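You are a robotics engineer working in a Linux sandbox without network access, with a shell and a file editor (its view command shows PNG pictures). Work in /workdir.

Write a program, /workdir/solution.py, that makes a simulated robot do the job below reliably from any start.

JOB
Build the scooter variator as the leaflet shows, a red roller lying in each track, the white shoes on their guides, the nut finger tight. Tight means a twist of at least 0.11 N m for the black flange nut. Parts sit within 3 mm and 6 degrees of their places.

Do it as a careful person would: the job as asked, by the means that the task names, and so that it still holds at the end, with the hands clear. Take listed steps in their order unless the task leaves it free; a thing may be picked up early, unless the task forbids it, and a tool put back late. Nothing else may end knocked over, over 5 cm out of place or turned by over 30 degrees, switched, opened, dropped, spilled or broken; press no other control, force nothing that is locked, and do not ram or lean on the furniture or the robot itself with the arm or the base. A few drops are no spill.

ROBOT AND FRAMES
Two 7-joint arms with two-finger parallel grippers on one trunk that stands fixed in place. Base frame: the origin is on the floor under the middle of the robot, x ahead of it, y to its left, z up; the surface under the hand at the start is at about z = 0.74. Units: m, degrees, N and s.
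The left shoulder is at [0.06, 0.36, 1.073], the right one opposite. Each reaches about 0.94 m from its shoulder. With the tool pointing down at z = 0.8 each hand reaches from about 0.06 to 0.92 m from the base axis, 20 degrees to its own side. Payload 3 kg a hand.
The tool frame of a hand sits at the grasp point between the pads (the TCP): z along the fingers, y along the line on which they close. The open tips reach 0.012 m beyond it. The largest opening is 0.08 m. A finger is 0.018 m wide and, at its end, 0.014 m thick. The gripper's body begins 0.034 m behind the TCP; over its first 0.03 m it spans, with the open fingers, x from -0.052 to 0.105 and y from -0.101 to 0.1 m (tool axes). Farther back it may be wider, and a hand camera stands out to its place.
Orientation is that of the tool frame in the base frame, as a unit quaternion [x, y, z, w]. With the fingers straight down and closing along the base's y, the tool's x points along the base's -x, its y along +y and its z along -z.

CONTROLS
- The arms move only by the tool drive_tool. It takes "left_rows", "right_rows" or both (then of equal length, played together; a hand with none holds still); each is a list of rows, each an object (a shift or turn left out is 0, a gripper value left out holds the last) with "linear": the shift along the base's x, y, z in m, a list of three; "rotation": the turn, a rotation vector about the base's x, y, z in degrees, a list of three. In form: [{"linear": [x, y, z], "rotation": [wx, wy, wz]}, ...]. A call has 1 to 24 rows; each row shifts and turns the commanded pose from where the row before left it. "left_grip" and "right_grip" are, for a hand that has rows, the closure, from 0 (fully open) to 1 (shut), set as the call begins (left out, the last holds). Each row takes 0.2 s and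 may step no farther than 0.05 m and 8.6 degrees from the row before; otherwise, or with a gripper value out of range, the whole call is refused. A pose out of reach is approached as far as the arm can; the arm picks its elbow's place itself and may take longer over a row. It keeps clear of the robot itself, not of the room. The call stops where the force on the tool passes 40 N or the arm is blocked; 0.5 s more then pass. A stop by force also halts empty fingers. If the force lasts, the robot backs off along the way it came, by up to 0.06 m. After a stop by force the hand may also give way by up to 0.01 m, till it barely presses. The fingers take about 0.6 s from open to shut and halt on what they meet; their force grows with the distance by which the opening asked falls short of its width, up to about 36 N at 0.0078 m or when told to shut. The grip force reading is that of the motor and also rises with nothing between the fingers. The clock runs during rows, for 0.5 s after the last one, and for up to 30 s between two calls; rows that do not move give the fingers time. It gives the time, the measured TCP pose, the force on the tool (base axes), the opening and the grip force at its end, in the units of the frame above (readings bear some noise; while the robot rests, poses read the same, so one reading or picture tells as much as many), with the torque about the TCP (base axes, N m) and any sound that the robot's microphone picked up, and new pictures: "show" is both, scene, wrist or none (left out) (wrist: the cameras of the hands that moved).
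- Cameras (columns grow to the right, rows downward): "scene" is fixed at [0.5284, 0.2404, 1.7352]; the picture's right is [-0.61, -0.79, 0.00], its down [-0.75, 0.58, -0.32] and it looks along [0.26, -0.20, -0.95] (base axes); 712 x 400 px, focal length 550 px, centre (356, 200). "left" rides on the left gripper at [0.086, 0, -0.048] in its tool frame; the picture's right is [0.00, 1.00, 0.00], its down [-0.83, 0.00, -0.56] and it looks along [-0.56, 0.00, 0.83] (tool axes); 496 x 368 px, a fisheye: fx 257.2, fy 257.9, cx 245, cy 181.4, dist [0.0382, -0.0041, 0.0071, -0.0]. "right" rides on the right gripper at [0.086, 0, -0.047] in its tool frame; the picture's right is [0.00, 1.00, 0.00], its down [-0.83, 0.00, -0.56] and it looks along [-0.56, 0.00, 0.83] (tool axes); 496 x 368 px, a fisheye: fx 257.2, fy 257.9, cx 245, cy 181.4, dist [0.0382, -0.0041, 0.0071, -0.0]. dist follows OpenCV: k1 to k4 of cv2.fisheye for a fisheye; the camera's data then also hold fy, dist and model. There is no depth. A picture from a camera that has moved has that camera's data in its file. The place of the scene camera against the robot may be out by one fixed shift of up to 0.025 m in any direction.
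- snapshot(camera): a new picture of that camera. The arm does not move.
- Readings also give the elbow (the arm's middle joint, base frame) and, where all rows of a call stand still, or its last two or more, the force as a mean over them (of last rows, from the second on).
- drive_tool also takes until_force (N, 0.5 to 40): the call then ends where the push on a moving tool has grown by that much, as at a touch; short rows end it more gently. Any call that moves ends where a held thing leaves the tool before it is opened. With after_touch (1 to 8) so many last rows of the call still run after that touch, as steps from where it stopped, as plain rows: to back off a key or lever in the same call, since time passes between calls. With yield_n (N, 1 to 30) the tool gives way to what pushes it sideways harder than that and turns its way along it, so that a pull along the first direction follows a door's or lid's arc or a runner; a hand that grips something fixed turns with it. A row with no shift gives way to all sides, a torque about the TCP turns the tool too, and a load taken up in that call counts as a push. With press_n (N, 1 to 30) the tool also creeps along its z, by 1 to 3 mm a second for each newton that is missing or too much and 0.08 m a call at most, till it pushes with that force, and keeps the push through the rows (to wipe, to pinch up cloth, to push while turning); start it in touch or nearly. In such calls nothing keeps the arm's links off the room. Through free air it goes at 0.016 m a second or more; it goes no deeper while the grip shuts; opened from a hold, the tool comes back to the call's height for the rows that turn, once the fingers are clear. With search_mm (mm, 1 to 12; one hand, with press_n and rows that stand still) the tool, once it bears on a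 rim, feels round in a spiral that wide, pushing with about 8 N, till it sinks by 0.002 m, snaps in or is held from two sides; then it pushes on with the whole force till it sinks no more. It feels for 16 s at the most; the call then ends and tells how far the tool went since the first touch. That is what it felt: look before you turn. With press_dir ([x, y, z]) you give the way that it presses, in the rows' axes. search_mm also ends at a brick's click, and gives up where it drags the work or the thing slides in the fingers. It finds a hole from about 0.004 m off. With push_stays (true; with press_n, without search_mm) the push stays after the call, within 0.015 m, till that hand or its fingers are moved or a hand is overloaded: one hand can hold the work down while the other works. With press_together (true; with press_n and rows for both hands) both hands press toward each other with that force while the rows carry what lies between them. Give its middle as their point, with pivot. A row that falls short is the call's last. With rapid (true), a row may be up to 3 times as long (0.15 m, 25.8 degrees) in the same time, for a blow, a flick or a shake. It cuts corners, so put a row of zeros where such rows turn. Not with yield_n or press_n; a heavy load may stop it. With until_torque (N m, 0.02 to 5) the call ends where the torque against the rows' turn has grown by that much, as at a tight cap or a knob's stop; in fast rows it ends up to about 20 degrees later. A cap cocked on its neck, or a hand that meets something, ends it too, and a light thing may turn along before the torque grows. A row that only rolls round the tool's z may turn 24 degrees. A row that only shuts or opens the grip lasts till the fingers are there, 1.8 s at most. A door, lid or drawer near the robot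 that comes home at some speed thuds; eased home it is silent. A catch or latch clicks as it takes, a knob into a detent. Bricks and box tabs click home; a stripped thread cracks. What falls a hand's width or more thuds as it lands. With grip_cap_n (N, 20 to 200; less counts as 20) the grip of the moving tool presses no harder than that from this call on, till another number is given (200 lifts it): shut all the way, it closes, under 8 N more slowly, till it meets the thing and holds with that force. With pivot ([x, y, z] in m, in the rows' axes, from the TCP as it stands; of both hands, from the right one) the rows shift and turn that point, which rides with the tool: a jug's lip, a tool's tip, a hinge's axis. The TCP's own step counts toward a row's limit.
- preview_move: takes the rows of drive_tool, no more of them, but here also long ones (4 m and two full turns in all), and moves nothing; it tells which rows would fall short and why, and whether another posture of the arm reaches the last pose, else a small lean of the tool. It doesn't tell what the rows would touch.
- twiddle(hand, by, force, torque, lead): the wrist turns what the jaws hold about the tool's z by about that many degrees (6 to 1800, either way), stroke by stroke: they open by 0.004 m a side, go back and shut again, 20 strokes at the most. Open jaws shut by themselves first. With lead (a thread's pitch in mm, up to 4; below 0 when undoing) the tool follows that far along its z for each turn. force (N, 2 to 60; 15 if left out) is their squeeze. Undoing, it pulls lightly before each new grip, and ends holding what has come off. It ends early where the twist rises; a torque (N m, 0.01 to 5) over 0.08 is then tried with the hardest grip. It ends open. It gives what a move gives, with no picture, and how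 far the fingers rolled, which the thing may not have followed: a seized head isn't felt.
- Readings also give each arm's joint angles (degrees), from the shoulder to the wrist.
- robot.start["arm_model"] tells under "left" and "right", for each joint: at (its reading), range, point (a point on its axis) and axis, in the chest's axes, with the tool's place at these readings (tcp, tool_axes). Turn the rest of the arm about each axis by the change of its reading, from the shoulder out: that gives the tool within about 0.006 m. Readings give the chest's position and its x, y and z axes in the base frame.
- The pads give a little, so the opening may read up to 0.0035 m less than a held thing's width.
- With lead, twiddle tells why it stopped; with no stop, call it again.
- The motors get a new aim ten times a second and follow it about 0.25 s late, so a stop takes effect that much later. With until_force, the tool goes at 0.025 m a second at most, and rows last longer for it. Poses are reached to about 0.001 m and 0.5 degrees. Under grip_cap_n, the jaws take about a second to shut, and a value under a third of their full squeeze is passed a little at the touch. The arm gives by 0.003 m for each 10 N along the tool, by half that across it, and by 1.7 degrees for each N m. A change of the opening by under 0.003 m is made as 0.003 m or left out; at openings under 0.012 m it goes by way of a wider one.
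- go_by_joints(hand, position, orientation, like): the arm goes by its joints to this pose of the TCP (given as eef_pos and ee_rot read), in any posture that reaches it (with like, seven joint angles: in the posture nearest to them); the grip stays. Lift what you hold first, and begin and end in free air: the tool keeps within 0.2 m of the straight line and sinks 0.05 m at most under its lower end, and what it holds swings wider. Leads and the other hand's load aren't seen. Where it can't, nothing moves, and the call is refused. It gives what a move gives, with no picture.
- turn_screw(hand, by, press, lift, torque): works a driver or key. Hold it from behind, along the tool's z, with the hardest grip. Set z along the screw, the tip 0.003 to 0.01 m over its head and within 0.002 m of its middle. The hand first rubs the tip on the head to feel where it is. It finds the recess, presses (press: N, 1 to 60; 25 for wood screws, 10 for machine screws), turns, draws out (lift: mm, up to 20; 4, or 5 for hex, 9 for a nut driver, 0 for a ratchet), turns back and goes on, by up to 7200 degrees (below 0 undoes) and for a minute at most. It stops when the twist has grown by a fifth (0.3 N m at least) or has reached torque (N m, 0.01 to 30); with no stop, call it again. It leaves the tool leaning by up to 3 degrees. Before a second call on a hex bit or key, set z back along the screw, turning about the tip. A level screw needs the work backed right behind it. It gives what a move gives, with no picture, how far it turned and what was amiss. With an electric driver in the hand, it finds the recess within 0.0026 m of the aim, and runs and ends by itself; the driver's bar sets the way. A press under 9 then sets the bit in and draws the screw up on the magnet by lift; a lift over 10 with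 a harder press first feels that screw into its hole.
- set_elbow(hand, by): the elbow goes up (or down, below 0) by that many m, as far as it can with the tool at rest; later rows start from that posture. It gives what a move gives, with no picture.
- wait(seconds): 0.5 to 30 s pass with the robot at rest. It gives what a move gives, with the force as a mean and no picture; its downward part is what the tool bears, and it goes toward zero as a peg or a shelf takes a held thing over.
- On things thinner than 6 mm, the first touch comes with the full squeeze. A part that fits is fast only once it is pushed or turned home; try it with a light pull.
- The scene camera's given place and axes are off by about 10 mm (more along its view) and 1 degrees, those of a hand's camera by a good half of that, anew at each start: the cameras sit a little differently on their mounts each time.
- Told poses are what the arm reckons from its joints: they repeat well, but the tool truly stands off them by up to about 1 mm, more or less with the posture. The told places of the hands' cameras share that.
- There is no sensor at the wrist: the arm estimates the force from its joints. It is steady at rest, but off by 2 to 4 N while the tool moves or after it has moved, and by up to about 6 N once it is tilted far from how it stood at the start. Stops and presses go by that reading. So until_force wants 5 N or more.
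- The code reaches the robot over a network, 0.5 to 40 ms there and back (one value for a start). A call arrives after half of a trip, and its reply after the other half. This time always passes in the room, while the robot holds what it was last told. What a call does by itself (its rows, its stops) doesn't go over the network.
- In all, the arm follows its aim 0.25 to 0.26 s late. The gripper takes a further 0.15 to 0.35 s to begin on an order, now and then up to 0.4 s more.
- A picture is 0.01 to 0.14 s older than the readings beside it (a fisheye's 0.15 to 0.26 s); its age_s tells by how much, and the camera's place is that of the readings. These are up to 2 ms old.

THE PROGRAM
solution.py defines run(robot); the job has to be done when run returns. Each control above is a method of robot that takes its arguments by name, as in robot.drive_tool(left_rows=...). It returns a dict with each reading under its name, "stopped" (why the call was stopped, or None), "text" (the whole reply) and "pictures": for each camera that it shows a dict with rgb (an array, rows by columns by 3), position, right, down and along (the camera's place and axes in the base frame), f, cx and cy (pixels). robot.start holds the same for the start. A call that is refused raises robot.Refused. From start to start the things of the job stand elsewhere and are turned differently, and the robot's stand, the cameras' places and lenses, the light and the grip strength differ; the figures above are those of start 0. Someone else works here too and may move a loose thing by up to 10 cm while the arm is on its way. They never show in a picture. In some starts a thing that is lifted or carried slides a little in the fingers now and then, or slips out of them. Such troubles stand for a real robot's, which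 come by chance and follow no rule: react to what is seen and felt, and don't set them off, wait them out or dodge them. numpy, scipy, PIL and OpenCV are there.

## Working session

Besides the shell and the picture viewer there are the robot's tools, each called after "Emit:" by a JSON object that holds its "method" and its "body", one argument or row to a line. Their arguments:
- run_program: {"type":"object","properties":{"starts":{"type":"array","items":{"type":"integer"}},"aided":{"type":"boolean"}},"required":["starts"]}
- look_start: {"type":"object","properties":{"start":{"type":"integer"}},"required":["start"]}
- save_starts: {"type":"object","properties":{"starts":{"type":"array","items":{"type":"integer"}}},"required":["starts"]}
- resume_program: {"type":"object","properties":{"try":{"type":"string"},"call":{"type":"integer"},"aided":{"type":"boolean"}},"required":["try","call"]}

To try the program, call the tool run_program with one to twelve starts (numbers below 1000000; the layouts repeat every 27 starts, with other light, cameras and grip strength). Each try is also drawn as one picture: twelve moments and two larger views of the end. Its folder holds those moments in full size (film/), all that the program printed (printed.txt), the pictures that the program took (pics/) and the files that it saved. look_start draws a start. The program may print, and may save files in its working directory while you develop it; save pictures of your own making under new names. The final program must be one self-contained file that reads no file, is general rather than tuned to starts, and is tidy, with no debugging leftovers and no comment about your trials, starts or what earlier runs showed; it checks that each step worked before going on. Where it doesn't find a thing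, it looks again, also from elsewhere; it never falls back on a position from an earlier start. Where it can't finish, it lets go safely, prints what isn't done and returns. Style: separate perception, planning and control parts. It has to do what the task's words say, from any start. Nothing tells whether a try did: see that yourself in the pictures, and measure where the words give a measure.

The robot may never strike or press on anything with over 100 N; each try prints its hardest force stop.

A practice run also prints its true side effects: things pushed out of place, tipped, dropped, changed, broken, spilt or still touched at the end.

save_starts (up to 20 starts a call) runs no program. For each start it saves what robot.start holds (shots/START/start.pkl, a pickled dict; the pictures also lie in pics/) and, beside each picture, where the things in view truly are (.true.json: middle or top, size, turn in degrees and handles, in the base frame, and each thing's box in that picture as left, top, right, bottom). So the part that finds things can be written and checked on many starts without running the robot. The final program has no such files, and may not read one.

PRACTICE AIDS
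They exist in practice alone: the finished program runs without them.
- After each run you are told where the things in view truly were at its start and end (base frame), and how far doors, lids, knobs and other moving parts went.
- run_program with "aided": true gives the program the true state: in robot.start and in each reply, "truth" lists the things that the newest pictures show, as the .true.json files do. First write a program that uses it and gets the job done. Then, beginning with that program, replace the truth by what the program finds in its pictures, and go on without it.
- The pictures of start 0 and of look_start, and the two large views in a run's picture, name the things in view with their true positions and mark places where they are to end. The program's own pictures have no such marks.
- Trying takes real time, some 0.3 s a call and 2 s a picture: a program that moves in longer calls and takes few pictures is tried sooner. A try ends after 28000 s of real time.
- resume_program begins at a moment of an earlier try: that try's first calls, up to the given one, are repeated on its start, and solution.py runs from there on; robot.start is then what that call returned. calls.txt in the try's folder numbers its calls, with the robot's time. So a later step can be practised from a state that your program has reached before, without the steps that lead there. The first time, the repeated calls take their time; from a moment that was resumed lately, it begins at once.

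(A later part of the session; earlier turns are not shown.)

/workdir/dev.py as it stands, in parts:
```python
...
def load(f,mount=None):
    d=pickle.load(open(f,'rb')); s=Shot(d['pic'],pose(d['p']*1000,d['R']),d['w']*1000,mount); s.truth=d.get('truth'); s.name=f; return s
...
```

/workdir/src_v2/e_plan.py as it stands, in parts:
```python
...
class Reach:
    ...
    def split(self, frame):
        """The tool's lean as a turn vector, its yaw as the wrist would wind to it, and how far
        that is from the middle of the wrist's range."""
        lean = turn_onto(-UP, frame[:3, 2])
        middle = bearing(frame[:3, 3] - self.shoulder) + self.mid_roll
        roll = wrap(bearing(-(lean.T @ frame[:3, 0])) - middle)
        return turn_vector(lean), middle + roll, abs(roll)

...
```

```bash
cd /workdir && sed -n 1752,2100p solution.py
```

```text
# ======================================================================================
# Control: one hand
# ======================================================================================


class Setback(Exception):
    """A step didn't work this time."""


class DeadEnd(Exception):
    """There is no point in trying again."""


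# A picture in which nothing fits can also end in an error of the numerical routines.
SETBACKS = Setback, ValueError, IndexError, cv2.error


class Hand:
    """Moves one arm, works its fingers and takes its camera's pictures.

    While it holds a part, grasp is the way it took it and held the part's pose in the tool frame."""

    SPAN = 80.0
    STILL = {"linear": [0, 0, 0]}
    ELBOW_UP = [0, 0, 0, 120, 0, 60, 0]

    def __init__(self, robot, side):
        self.robot, self.side, self.reply = robot, side, robot.start
        self.reach = Reach(side, 1000 * np.array(robot.start["chest position"]))
        model = robot.start["arm_model"][side]
        self.wrist_middle = np.mean(model["range"][-1])
        self.wrist_sense = np.sign(np.dot(model["axis"][-1], model["tool_axes"][2]))
        self.mount = self.wood = None
        self.grasp = self.held = self.held_width = None
        self.fell_short = False

    def _read(self, name):
        return np.array(self.reply[f"{self.side}_{name}"], float)

    @property
    def pose(self):
        return pose(1000 * self._read("eef_pos"), Rotation.from_quat(self._read("ee_rot")).as_matrix())

    @property
    def opening(self):
        return 1000 * float(self._read("gripper_width"))

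    @property
    def is_wound(self):
        """Whether the upper arm or the wrist has rolled so far that it may run, or has run, into its stop."""
        upper_arm, wrist = abs(self._read("joint angles")[2]), abs(self.reach.roll(self.pose))
        return self.fell_short or upper_arm > (145 if self.grasp else 110) or wrist > 160

    def _call(self, control, **arguments):
        try:
            self.reply = control(**arguments)
        except self.robot.Refused as refusal:
            raise Setback(f"the robot refused a move ({refusal})") from refusal
        return self.reply["stopped"] or ""

    def drive(self, rows, opening=None, **options):
        """One call of the drive; returns why it stopped short, if it did."""
        if opening is not None:
            options[f"{self.side}_grip"] = float(np.clip(1 - opening / self.SPAN, 0, 1))
        stopped = self._call(self.robot.drive_tool, **{f"{self.side}_rows": rows}, **options)
        if self.grasp and (self.opening < self.held_width - 3 or "left the tool" in stopped):
            name, self.grasp = self.grasp.kind.name, None
            raise Setback(f"the {name} slipped out of the fingers")
        return stopped

    def rows(self, frames, stride):
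        rows, here = [], self.pose
        for frame in frames:
            if np.linalg.norm(frame - here) > 1e-6:
                for there in self.reach.way(here, frame, stride):
                    rows.append({"linear": ((there[:3, 3] - here[:3, 3]) / 1000).tolist(),
                                 "rotation": turn_vector(there[:3, :3] @ here[:3, :3].T).tolist()})
                    here = there
        return rows + [self.STILL]

    def move(self, *frames, opening=None):
        """Goes through free air by way of these poses; gently, with a part in hand."""
        for left in (frames, frames[-1:], frames[-1:]):
            rows = self.rows(left, 20 if self.grasp else 40)
            for first in range(0, len(rows), 24):
                if self.drive(rows[first:first + 24], opening):
                    raise Setback(f"the {self.side} hand was stopped on its way")
            short = np.linalg.norm(self.pose[:3, 3] - frames[-1][:3, 3])
            if short < 4:
                return
            if np.linalg.norm(self._read("force")) > 11:
                raise Setback(f"the {self.side} hand met something on its way")
        if short > 8:
            self.fell_short = True
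            raise Setback(f"the {self.side} hand fell short of its aim")

    def ease_wrist(self, climb=0):
        """Turns the fingers about their length until the wrist is well off its stops, and climbs meanwhile."""
        off = self._read("joint angles")[-1] - self.wrist_middle
        roll = self.wrist_sense * (np.clip(off, -120, 120) - off) * self.pose[:3, 2]
        if climb or roll.any():
            self.drive([{"linear": [0, 0, climb / 10000], "rotation": (roll / 10).tolist()}] * 10)

    def unwind(self, frame, level):
        """Climbs to about a level, and from there goes to a pose by the joints, into the posture with the elbow up."""
        self.ease_wrist(max(0, level - self.pose[2, 3]))
        if self.pose[2, 3] < level - 50:
            raise Setback(f"the {self.side} hand doesn't get up into free air")
        self._call(self.robot.go_by_joints, hand=self.side, position=(frame[:3, 3] / 1000).tolist(),
                   orientation=Rotation.from_matrix(frame[:3, :3]).as_quat().tolist(), like=self.ELBOW_UP)
        self.fell_short = False

    def rise(self, height):
        self.move(shifted(self.pose, height * UP))

    def withdraw(self, distance):
        """Draws the fingers back along their length or, where the arm is too short for that, upward."""
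        frame = backed(self.pose, distance)
        self.move(frame if self.reach.stretch(frame) < Reach.LIMIT else shifted(self.pose, distance * UP))

    def hold_at(self, frame, within=0.6):
        """Goes to a pose nearby and trims what the arm is off by."""
        for _ in range(2):
            if np.linalg.norm(self.pose[:3, 3] - frame[:3, 3]) < within and np.linalg.norm(
                    turn_vector(self.pose[:3, :3] @ frame[:3, :3].T)) < 0.6:
                break
            self.move(frame)

    def feel(self, frame, force=8, stride=5):
        """Goes slowly to a pose; returns whether it got there without a touch."""
        stride = max(stride, np.linalg.norm(frame[:3, 3] - self.pose[:3, 3]) / 20)
        rows = self.rows([frame], stride)
        return not any(self.drive(rows[first:first + 24], until_force=force) for first in range(0, len(rows), 24))

    def search(self, width, force=10):
        """Presses the held part down, feeling round for the way in."""
        self.drive([self.STILL] * 2, press_n=force, search_mm=width, press_dir=[0, 0, -1])

    def set_opening(self, opening):
        self.grasp = None
        self.drive([self.STILL] * 3, opening)

    def grip(self, grasp, held, slack):
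        """Shuts the fingers on a part; returns how much wider it is than meant, which has to be within slack."""
        self.drive([self.STILL] * 4, 0)
        excess = self.opening + 0.9 - grasp.width
        if abs(excess) > slack:
            raise Setback(f"the fingers missed the {grasp.kind.name}")
        self.grasp, self.held, self.held_width = grasp, held, min(self.opening, grasp.width)
        return excess

    def look(self):
        self.drive([self.STILL], show="wrist")
        return Shot(self.reply["pictures"][self.side], self.pose, self.opening, self.mount, self.wood)

    def turn_by(self, angle):
        self.drive([{"rotation": [0, 0, angle / 3]}] * 3 + [self.STILL] * 2)

    def twiddle(self, torque, lead, clear):
        """Runs what is between the fingers down its thread until it turns that hard, and opens them clear of it.
        The strokes can end with the wrist at its stop and the fingers still shut."""
        self.grasp = None
        for _ in range(4):
            stopped = self._call(self.robot.twiddle, hand=self.side, by=1800, force=20, torque=torque, lead=lead)
            self.set_opening(clear)
            self.ease_wrist()
            if "torque asked" in stopped or "too hard" in stopped:
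                break

    def wrench(self, by, squeeze):
        """Grips the flats between the fingers and turns them clockwise; returns whether they stood
        so fast that they pried the fingers apart."""
        self.drive([self.STILL] * 7, 0, grip_cap_n=squeeze)
        shut = self.opening
        for _ in range(by // 15):
            self.drive([{"rotation": [0, 0, -2.5]}] * 6 + [self.STILL] * 2)
            if self.opening > shut + 0.7:
                break
        pried = self.opening - shut
        self.drive([self.STILL] * 3, shut + 12, grip_cap_n=200)
        return pried > 0.7

# ======================================================================================
# The job
# ======================================================================================

BENCH_LEVEL = 740.0
PLATE_PLAY = 0.7
THREAD_PITCH, NUT_TORQUE, NUT_SQUEEZE, NUT_CLEARANCE = 1.25, 0.3, 30, 31
STEPS = ([Seat(SLEEVE)], [Seat(ROLLER, yaw) for yaw in TRACKS], [Seat(PLATE)],
         [Seat(SHOE, yaw) for yaw in GUIDES], [Seat(NUT)])


class Job:
    """Builds the variator step by step, checking each step before the next. It gives up after so many
    attempts at a step, searches of the whole bench in vain, or seconds."""

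    ATTEMPTS, SEARCHES, PATIENCE = 10, 3, 3600

    def __init__(self, robot):
        self.robot = robot
        self.fitter, self.helper = Hand(robot, "left"), Hand(robot, "right")
        self.busy = self.fitter
        self.bench = self.planner = None
        self.steps = list(STEPS)
        self.posts, self.reference = [], []
        self.searches_left = self.SEARCHES

    # ---- getting about ----

    def park(self, hand):
        shoulder = hand.reach.shoulder
        goal = tool(shoulder + (440, np.sign(shoulder[1]) * 60, -70), 0)
        if hand.is_wound:
            hand.unwind(goal, BENCH_LEVEL + 220)
        elif np.linalg.norm(hand.pose - goal) > 5:
            hand.move(shifted(hand.pose, max(0, BENCH_LEVEL + 170 - hand.pose[2, 3]) * UP), goal)

    def make_way_for(self, hand):
        self.park(self.helper if hand is self.fitter else self.fitter)
        self.busy = hand

    def travel(self, hand, goal, opening=None):
        self.make_way_for(hand)
        if hand.is_wound:
            self.park(hand)
        room = Room(self.bench)
        if hand.grasp:
            points, load = hand_points(round(hand.opening)), apply(hand.held, hand.grasp.kind.shape.points)
            hand.move(*room.carriage(hand.reach, hand.pose, goal, points, load))
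        else:
            hand.move(*room.route(hand.reach, hand.pose, goal), opening=opening)

    # ---- looking ----

    def look(self, hand):
        shot = hand.look()
        load = [(hand.grasp.kind.shape, shot.hand @ hand.held)] if hand.grasp else []
        return shot.among(self.bench.bodies() + load)

    def fixture_in(self, shot):
        """The fixture's pose as this shot shows it, which takes in the arm's own error there."""
        fixture = self.bench.fixture
        return refine([shot], self.bench.shape, fixture, fixture @ pose((0, 0, 50)), [1, 1, 0.7, 0.15, 0.15, 0.3])

    def trued(self, shot):
        """The shot with its pose corrected, so that it shows the fixture where that is known to be."""
        shot.hand = self.bench.fixture @ invert(self.fixture_in(shot)) @ shot.hand
        return shot

    def view_from(self, post):
        """A shot of the variator from one of the posts, which are the same every time."""
        self.travel(self.fitter, post, Hand.SPAN)
        return self.trued(self.look(self.fitter))

    def overviews(self):
        """Pictures of the whole bench: those of the start, then new ones from other places."""
        for name in ("left", "right", "scene"):
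            yield Picture(self.robot.start["pictures"][name])
        for ahead, hand in itertools.product((560, 640), (self.fitter, self.helper)):
            self.make_way_for(hand)
            hand.move(tool((ahead, 0.4 * hand.reach.shoulder[1], BENCH_LEVEL + 280), 180, 25, 0))
            yield hand.look()

    def calibrate(self, hand, fixture, views):
        self.make_way_for(hand)
        shots = []
        for offset, yaw, tilt, toward, opening in views:
            hand.move(tool(fixture[:3, 3] + offset, yaw, tilt, toward), opening=opening)
            shots.append(hand.look())
        hand.mount, base, pulley, score = calibrate(shots, fixture)
        if score < 0.5:
            raise Setback("the pulley can't be made out")
        hand.wood = wood_chroma(shots, base)
        return base, pulley

    def find_fixture(self):
        """Finds the fixture, and by looking at it from all sides, how each camera sits on its hand."""
        for picture in self.overviews():
            rough = find_base(picture, picture.told, np.array([650, 0, BENCH_LEVEL]), 450)
            if rough is None:
                continue
            try:
                rough, _ = self.calibrate(self.helper, rough, [
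                    ((-35, -20, 140), 10, 13, 30, 80), ((-35, -20, 140), 100, 15, 30, 20),
                    ((-25, -10, 130), 160, 17, 30, 48), ((-15, -5, 120), 210, 30, 30, 80)])
                base, pulley = self.calibrate(self.fitter, rough, [
                    ((-10, 2, 120), 80, 0, 0, 80), ((-10, 2, 120), -10, 0, 0, 48), ((-10, 2, 120), -100, 0, 0, 80),
                    ((-10, 2, 120), -190, 0, 0, 20), ((-20, 8, 120), -200, 30, -20, 80)])
                return Bench(pose(pulley[:3, 3], spin(bearing(pulley[:3, 0]))), base)
            except SETBACKS as setback:
                print(f"Setback: {setback}.")
        raise Setback("the fixture is not to be found")

    def survey(self):
        """Looks over the bench on both sides of the fixture."""
        centre = self.bench.fixture[:3, 3]
        views = [(self.fitter, (-45, 260, 170), 30, 0), (self.fitter, (-165, 140, 170), 20, 0),
                 (self.helper, (-65, -140, 150), 30, 20), (self.helper, (-35, -310, 150), 30, 0),
                 (self.helper, (-125, -260, 210), 25, 0)]
        for hand, offset, tilt, toward in views:
            self.make_way_for(hand)
            high = shifted(hand.pose, max(0, centre[2] + 150 - hand.pose[2, 3]) * UP)
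            hand.move(high, tool(centre + offset, 180 + toward, tilt, toward), opening=Hand.SPAN)
            shot = self.look(hand)
            self.bench.map_wood(shot)
            self.bench.find_racks(shot)
            self.bench.observe(shot.among(self.bench.bodies()))

    def inspect(self, place, distance):
        """Takes in a shot of a place from above, by whichever hand gets there more easily."""
        target = place * (1, 1, 0) + (self.bench.level + (BASE_TOP + 1) * self.bench.is_on_fixture(place, 8)) * UP
        cost, frame, hand = min(((*self.planner.viewpoint(hand.reach, hand.pose, hand.mount, target, distance), hand)
                                 for hand in (self.fitter, self.helper)), key=lambda view: view[0])
        if cost < NEVER:
            self.travel(hand, frame, Hand.SPAN)
            self.bench.observe(self.look(hand))

    def study(self, hand, part):
        """Slanting shots of a part from three sides, which tell how it has come to lie."""
        shots = []
        for _ in range(3):
            cost, frame = self.planner.viewpoint(hand.reach, hand.pose, hand.mount, part.middle, 130,
                                                 CAMERA_SLANT, shots)
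            if cost < NEVER:
                self.travel(hand, frame, Hand.SPAN)
                shots.append(self.look(hand))
        return shots

    def lookouts(self, kind):
        """(place, distance) for each look in a search: at the parts that this kind may have been taken
        for, then all over the bench, nearest places first, and once more with less taken for granted."""
        centre, last = self.bench.fixture[:3, 3], self.busy.pose[:3, 3]
        places = sorted((centre + (x, y, 0) for x in (-140, 90) for y in (-440, -280, -120, 0, 120, 280)),
                        key=lambda place: gap(place, last))
        for distance in (260, 190):
            for part in sorted(self.bench.parts, key=lambda part: part.score):
                if part.kind.tint == kind.tint and part.score < CLEAR_MATCH:
                    yield part.middle, 150
            yield from ((place, distance) for place in places)
            self.bench.upset.add(kind)
            for part in self.bench.parts:
                part.score = min(part.score, FAIR_MATCH)

    def choose(self, seat):
        """The next move toward filling a seat. Searches the bench for as long as there is none."""
        for lookout in self.lookouts(seat.kind):
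            if self.busy.reply["clock"] > self.PATIENCE:
```

```bash
cd /workdir && sed -n 2100,2433p solution.py
```

```text
            if self.busy.reply["clock"] > self.PATIENCE:
                raise DeadEnd("the job is taking far too long")
            hopeful = [part for part in self.bench.of_kind(seat.kind) if self.planner.is_hopeful(part)]
            move = self.planner.next_move(hopeful, seat)
            if move is not None:
                return move
            self.inspect(*lookout)
        move = self.planner.next_move(self.bench.of_kind(seat.kind), seat)
        if move is None:
            self.searches_left -= 1
            raise (Setback if self.searches_left else DeadEnd)(f"no {seat.kind.name} is to be seen within reach")
        return move

    # ---- taking up and setting down ----

    def locate(self, hand, part, grasp):
        """Comes up to a part and measures it from two distances; None if it isn't as it was known.
        A stray has just been measured from the posts."""
        if part.stray:
            self.travel(hand, backed(grasp.pose, 105), grasp.opening)
            return part
        around = self.study(hand, part) if part.kind in self.bench.upset and part.kind.tint == "grey" else []
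        self.travel(hand, backed(grasp.pose, 105), grasp.opening)
        far = self.look(hand)
        hand.move(backed(grasp.pose, 42))
        near = self.look(hand)
        around = [shot for shot in around + [far] if showing(shot, part)[1] > 0.5] or [far]
        seen = self.bench.identify(around + [near], near.pixels(part.anchor), self.bench.loose_kinds(part.kind.tint))
        self.bench.parts.remove(part)
        if seen is None:
            self.bench.observe(far)
        else:
            seen.score = CERTAIN
            self.bench.add(seen)
        self.bench.observe(near)
        same = seen in self.bench.parts and (seen.kind, seen.rest) == (part.kind, part.rest)
        return seen if same and np.linalg.norm(seen.middle - part.middle) < 7 else None

    def pick(self, hand, part, grasp, slack):
        """Takes hold of a part, its width within slack of what is meant.
        Returns False, and leaves it alone, if it has to be taken another way."""
        self.planner.letdowns.append((part.middle, grasp.pose))
        part = self.locate(hand, part, grasp)
        if part is None:
            return False
        grasp.aim_at(part)
        if (Room(self.bench, part).headroom(grasp.pose, hand_points(grasp.opening)) < -2.5
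                or max(hand.reach.stretch(backed(grasp.pose, back)) for back in (0, 24)) > Reach.LIMIT + 3):
            return False
        hand.move(backed(grasp.pose, 24))
        if not hand.feel(grasp.pose) and np.linalg.norm(hand.pose[:3, 3] - grasp.pose[:3, 3]) > 2.5:
            raise Setback(f"the fingers met something at the {part.kind.name}")
        hand.hold_at(grasp.pose, 1.0)
        held = grasp.held.copy()
        held[[0, 2], 3] = (invert(hand.pose) @ grasp.pose @ held)[[0, 2], 3]
        if hand.grip(grasp, held, slack) > 1.6 and not hand.feel(shifted(hand.pose, 8 * UP), 12):
            hand.set_opening(grasp.opening)
            raise Setback(f"the fingers caught something fixed beside the {part.kind.name}")
        self.planner.letdowns.pop()
        self.bench.take(part)
        return True

    def put_down(self, hand, frame, part):
        """Lowers the held part to a tool pose, and lets go of it where it first touches."""
        self.travel(hand, shifted(frame, 18 * UP))
        spare = apply(frame, hand_points(round(hand.opening)))[:, 2].min() - self.bench.level
        hand.feel(shifted(frame, -min(4, spare - 1) * UP), 6, 2.5)
        hand.set_opening(hand.opening + 12)
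        self.bench.add(part)
        hand.withdraw(30)

    def push(self, hand, part, start, end):
        """Slides a part along with the shut fingers, and looks at where it has got to."""
        self.planner.letdowns.append((part.middle, start))
        if not part.stray:
            self.inspect(part.middle, 150)
        if part in self.bench.parts:
            self.travel(hand, backed(start, 60), 0)
            hand.move(backed(start, 24))
            if hand.feel(start):
                hand.feel(end)
            self.bench.parts.remove(part)
            self.bench.upset.add(part.kind)
            hand.withdraw(40)
            self.inspect(part.middle + end[:3, 3] - start[:3, 3], 170)

    def fetch(self, seat):
        """Gets a part for this seat into the fitting hand, by way of a nearer place if need be."""
        for _ in range(10):
            move = self.choose(seat)
            hand = self.fitter if move.reach is self.fitter.reach else self.helper
            if isinstance(move, Push):
                self.push(hand, move.part, move.start, move.end)
            elif isinstance(move, Ferry):
                if self.pick(hand, move.part, move.grasp, 7):
                    self.put_down(hand, move.release, move.landed)
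            elif self.pick(hand, move.part, move.grasp, 1.6):
                self.measure_held(lifted=False)
                return
            if move.part.stray:
                raise Setback(f"a {seat.kind.name} had strayed onto the fixture")
        raise Setback(f"the {seat.kind.name} didn't come within reach")

    # ---- fitting ----

    def measure_held(self, lifted):
        """Measures how the part sits in the fitting hand; returns the shot."""
        hand = self.fitter
        shot = self.look(hand)
        held, score = in_hand(shot, hand.grasp.kind, hand.held, lifted)
        if hand.grasp.kind is ROLLER:
            return shot
        if score > FAIR_MATCH:
            hand.held = held
        elif score > 0 and lifted:
            raise Setback(f"the {hand.grasp.kind.name} has shifted in the fingers")
        return shot

    def sight(self):
        """Measures how the part sits in the fingers now; returns the fixture's pose as seen with it."""
        return self.fixture_in(self.measure_held(lifted=True))

    def approach(self, seat):
        """Brings the held part over its seat; returns the seat's turn that it is aimed at, and the fixture."""
        hand, fixture = self.fitter, self.bench.fixture
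        for looked in (False, True, True, True):
            cost, equal = self.planner.seating(Room(self.bench), seat, hand.held)
            if cost == NEVER:
                break
            frame = seat.tool_pose(fixture, equal, hand.held, seat.entry + 20)
            if looked and np.linalg.norm(turn_vector(frame @ invert(hand.pose))) < 16:
                return equal, fixture
            self.travel(hand, frame)
            fixture = self.sight()
        raise Setback(f"the {seat.kind.name} sits badly in the fingers")

    def press_down(self, frame, slack):
        """Lowers the held part to a tool pose, feeling for the way where it catches; returns whether it got there."""
        hand = self.fitter
        for searching in (False, False, True, False, True, False):
            if searching:
                hand.search(2)
                frame = pose((*hand.pose[:2, 3], frame[2, 3]), frame[:3, :3])
            else:
                hand.feel(frame, 7)
            if hand.pose[2, 3] < frame[2, 3] + slack:
                return True
        return False

    def lower(self, seat, equal, fixture):
        """Lowers the held part into its seat, with a look before each narrow; returns whether it got there."""
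        hand = self.fitter
        for height in seat.narrows:
            if not self.press_down(seat.tool_pose(fixture, equal, hand.held, height + 6), 2):
                return False
            if hand.pose[2, 3] > seat.tool_pose(fixture, equal, hand.held, height)[2, 3]:
                fixture = self.sight()
                hand.hold_at(seat.tool_pose(fixture, equal, hand.held, height + 3))
        return self.press_down(seat.tool_pose(fixture, equal, hand.held, seat.depth), seat.slack)

    def draw_back(self):
        """Lets go of a part in the variator, and looks at it from there."""
        hand = self.fitter
        hand.set_opening(hand.opening + 6)
        hand.rise(45)
        hand.set_opening(50)
        return self.trued(self.look(hand))

    def insert(self, seat):
        hand = self.fitter
        for _ in range(3):
            equal, fixture = self.approach(seat)
            if self.lower(seat, equal, fixture):
                break
            hand.feel(shifted(hand.pose, (seat.entry + 20) * UP), 20)
        else:
            raise Setback(f"the {seat.kind.name} doesn't go in")
        if seat.kind is NUT:
            hand.twiddle(NUT_TORQUE, THREAD_PITCH, NUT_CLEARANCE)
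        self.bench.seated.append(seat)
        if self.evidence(seat, [self.draw_back()]) < SURE_MATCH:
            self.verify([seat])

    def straddle(self, part):
        """Brings the open fingers down on either side of a part on the shaft; returns whether they got there."""
        hand, grasp = self.fitter, self.planner.turning(part)
        above = shifted(grasp.pose, (hand.pose[2, 3] - grasp.pose[2, 3]) * UP)
        hand.move(above, backed(grasp.pose, 22), opening=grasp.opening)
        return hand.feel(grasp.pose)

    def square_plate(self):
        """Turns the ramp plate until its notches are centred on the guides, as the shoes need."""
        hand, fixture, seat = self.fitter, self.bench.fixture, Seat(PLATE)

        def twist(shots):
            plate = on_seat(shots, PLATE, fixture @ seat.pose)
            return seat.twist(invert(fixture) @ plate.pose) if plate.score > SEAT_MATCH else 0

        for _ in range(4):
            if abs(twist([self.view_from(post) for post in self.posts])) < PLATE_PLAY:
                return
            if self.straddle(Part(PLATE, fixture @ seat.pose)):
                hand.set_opening(0)
                for _ in range(2):
                    hand.turn_by(-twist([self.trued(self.look(hand))]))
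                hand.set_opening(hand.opening + 12)
            hand.rise(45)

    def tighten(self, seat):
        """Turns the nut until it sits low on its thread and stands fast against the fingers."""
        hand = self.fitter
        for _ in range(6):
            nut = on_shaft([self.view_from(self.posts[1])], self.bench.fixture)
            if nut.score < FAIR_MATCH:
                break
            self.straddle(nut)
            tight = seat.holds(invert(self.bench.fixture) @ nut.pose) and hand.wrench(90, NUT_SQUEEZE)
            if not tight:
                hand.twiddle(NUT_TORQUE, THREAD_PITCH, NUT_CLEARANCE)
            hand.rise(40)
            if tight:
                return
        raise Setback("the nut doesn't come tight")

    # ---- checking ----

    def evidence(self, seat, shots):
        """How clearly the shots show a part that sits right in a seat, or the nut on its thread."""
        if seat.kind is NUT:
            return on_shaft(shots, self.bench.fixture).score
        part = on_seat(shots, seat.kind, self.bench.fixture @ seat.pose)
        return part.score * seat.holds(invert(self.bench.fixture) @ part.pose)

    def review(self, seats):
        """Looks at the variator from above and from the side, and notes which of these seats are filled."""
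        shots = [self.view_from(post) for post in self.posts]
        bodies = self.bench.bodies() + [(seat.kind.shape, self.bench.fixture @ seat.pose) for seat in seats]
        allowing = [shot.among(bodies) for shot in shots]
        filled = [seat for seat in seats if self.evidence(seat, allowing) > SEAT_MATCH]
        self.bench.seated = [seat for seat in self.bench.seated if seat not in seats] + filled
        return shots

    def verify(self, seats):
        shots = self.review(seats)
        if self.unfilled(seats):
            raise Setback(f"a {seats[0].kind.name} doesn't sit right")
        return shots

    def unfilled(self, seats):
        return [seat for seat in seats if self.bench is None or seat not in self.bench.seated]

    # ---- the whole ----

    def prepare(self):
        self.bench = self.find_fixture()
        self.planner = Planner(self.bench, self.fitter.reach, self.helper.reach)
        hand, middle = self.fitter, apply(self.bench.fixture, PLATE_TOP * UP)
        self.survey()
        self.posts = [self.planner.viewpoint(hand.reach, tool(middle, -90), hand.mount, middle, *view)[1]
                      for view in ((160, 0), (142, CAMERA_SLANT))]
        self.reference = self.review([])

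    def let_go(self):
        """Sets down what the busy hand holds, on a free place or else right under it, and draws the hand back."""
        hand = self.busy
        if hand.grasp:
            part = Part(hand.grasp.kind, hand.pose @ hand.held)
            seat = STEPS[KINDS.index(part.kind)][0]
            ferry = self.planner.landing(Room(self.bench), part, seat, [(0, hand.reach, hand.grasp, hand.held)])
            with contextlib.suppress(Setback):
                if ferry is not None:
                    return self.put_down(hand, ferry.release, ferry.landed)
        if hand.grasp:
            hand.feel(shifted(hand.pose, (self.bench.level + 2 - lowest_tip(hand.pose)) * UP))
        hand.set_opening(min(max(hand.opening + 6, 24), Hand.SPAN))
        if lowest_tip(hand.pose) < self.bench.level + SHAFT_TOP + 20 and not hand.fell_short:
            hand.withdraw(30)

    def recover(self, seats):
        """After a setback: frees the hand, and looks at how things lie where it happened."""
        place = self.busy.pose[:3, 3]
        self.bench.upset.add(seats[0].kind)
        self.let_go()
        self.inspect(place, 230)
        if seats[0].kind is SHOE and self.unfilled(seats) == seats:
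            self.square_plate()
        self.bench.compare(self.review(seats), self.reference, seats[0].kind)

    def complete(self, seats):
        """Does one step of the leaflet."""
        for attempt in range(self.ATTEMPTS + len(seats)):
            try:
                if attempt:
                    self.recover(seats)
                for seat in self.unfilled(seats):
                    self.fetch(seat)
                    self.insert(seat)
                if seats[0].kind is PLATE:
                    self.square_plate()
                if seats[0].kind is NUT:
                    self.tighten(seats[0])
                self.reference = self.verify(seats)
                self.bench.parts = [part for part in self.bench.parts if part.kind is not seats[0].kind]
                return
            except SETBACKS as setback:
                print(f"Setback: {setback}.")
        raise Setback(f"the {seats[0].kind.name} step keeps going wrong")

    def stand_clear(self):
        """Leaves both hands empty and away from the work, as far as that can be done."""
        actions = [self.let_go] if self.busy.opening < Hand.SPAN - 5 else []
        for action in actions + [functools.partial(self.park, hand) for hand in (self.busy, self.fitter, self.helper)]:
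            try:
                action()
            except SETBACKS as setback:
                print(f"Setback: {setback}.")

    def run(self):
        try:
            self.prepare()
            while self.steps:
                self.complete(self.steps[0])
                self.steps.pop(0)
            print("The variator is built and its nut is tight.")
        except (*SETBACKS, DeadEnd) as setback:
            left = [f"fitting the {seats[0].kind.name} ({len(self.unfilled(seats))} of {len(seats)} to go)"
                    for seats in self.steps if self.unfilled(seats)]
            print(f"Giving up, as {setback}. Not done: {', '.join(left + ['making sure that the nut is tight'])}.")
        finally:
            self.stand_clear()


def run(robot):
    Job(robot).run()
```

```bash
cd /workdir && tail -25 runs/085_start196/calls.txt | cut -c1-260; grep -c twiddle runs/085_start*/calls.txt; python - <<'EOF'
import glob,cv2,numpy as np,json
tiles=[]
for d in sorted(glob.glob('runs/085_start*')):
    fs=sorted(glob.glob(d+'/pics/*_left.png'),key=lambda f:int(f.split('/')[-1].split('_')[0]))
    # the view from above with most red close to the centre = rollers done
    last=json.load(open(fs[-2].replace('.png','.json')))
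    best=None
    for f in fs:
        j=json.load(open(f.replace('.png','.json')))
        if np.linalg.norm(np.array(j['position'])-np.array(last['position']))<0.004:
            im=cv2.imread(f).astype(int); c=im[80:280,145:345]
            r=((c[...,2]>1.9*c[...,1])&(c[...,2]>60)).sum()
            if best is None or r>best[0]: best=(r,f)
    a=cv2.imread(best[1])[70:290,135:355]; b=cv2.imread(fs[-1])[70:290,135:355]
    t=np.hstack([a,b]).copy(); cv2.putText(t,d[-3:],(4,16),0,0.55,(0,255,255),2); tiles.append(t)
cv2.imwrite('/tmp/end085.png',np.vstack([np.hstack(tiles[i:i+3]) for i in range(0,12,3)]))
EOF
```

```text
367 758.0 s twiddle
368 759.4 s drive_tool
369 761.9 s drive_tool
370 823.8 s twiddle
371 824.9 s drive_tool
372 827.4 s drive_tool
373 866.9 s twiddle
374 868.0 s drive_tool
375 869.5 s drive_tool
376 870.6 s drive_tool
377 872.1 s drive_tool
378 872.9 s drive_tool
379 874.9 s drive_tool
380 875.6 s drive_tool
381 880.7 s drive_tool
382 882.4 s drive_tool
383 884.9 s drive_tool
384 887.5 s drive_tool
385 889.1 s drive_tool
386 890.2 s drive_tool
387 894.5 s drive_tool
388 895.2 s drive_tool
389 897.6 s drive_tool
390 898.4 s drive_tool
391 905.0 s drive_tool
runs/085_start196/calls.txt:3
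runs/085_start197/calls.txt:3
runs/085_start198/calls.txt:3
runs/085_start199/calls.txt:4
runs/085_start200/calls.txt:3
runs/085_start201/calls.txt:3
runs/085_start202/calls.txt:4
runs/085_start203/calls.txt:3
runs/085_start204/calls.txt:3
runs/085_start205/calls.txt:4
runs/085_start206/calls.txt:3
runs/085_start207/calls.txt:3
```

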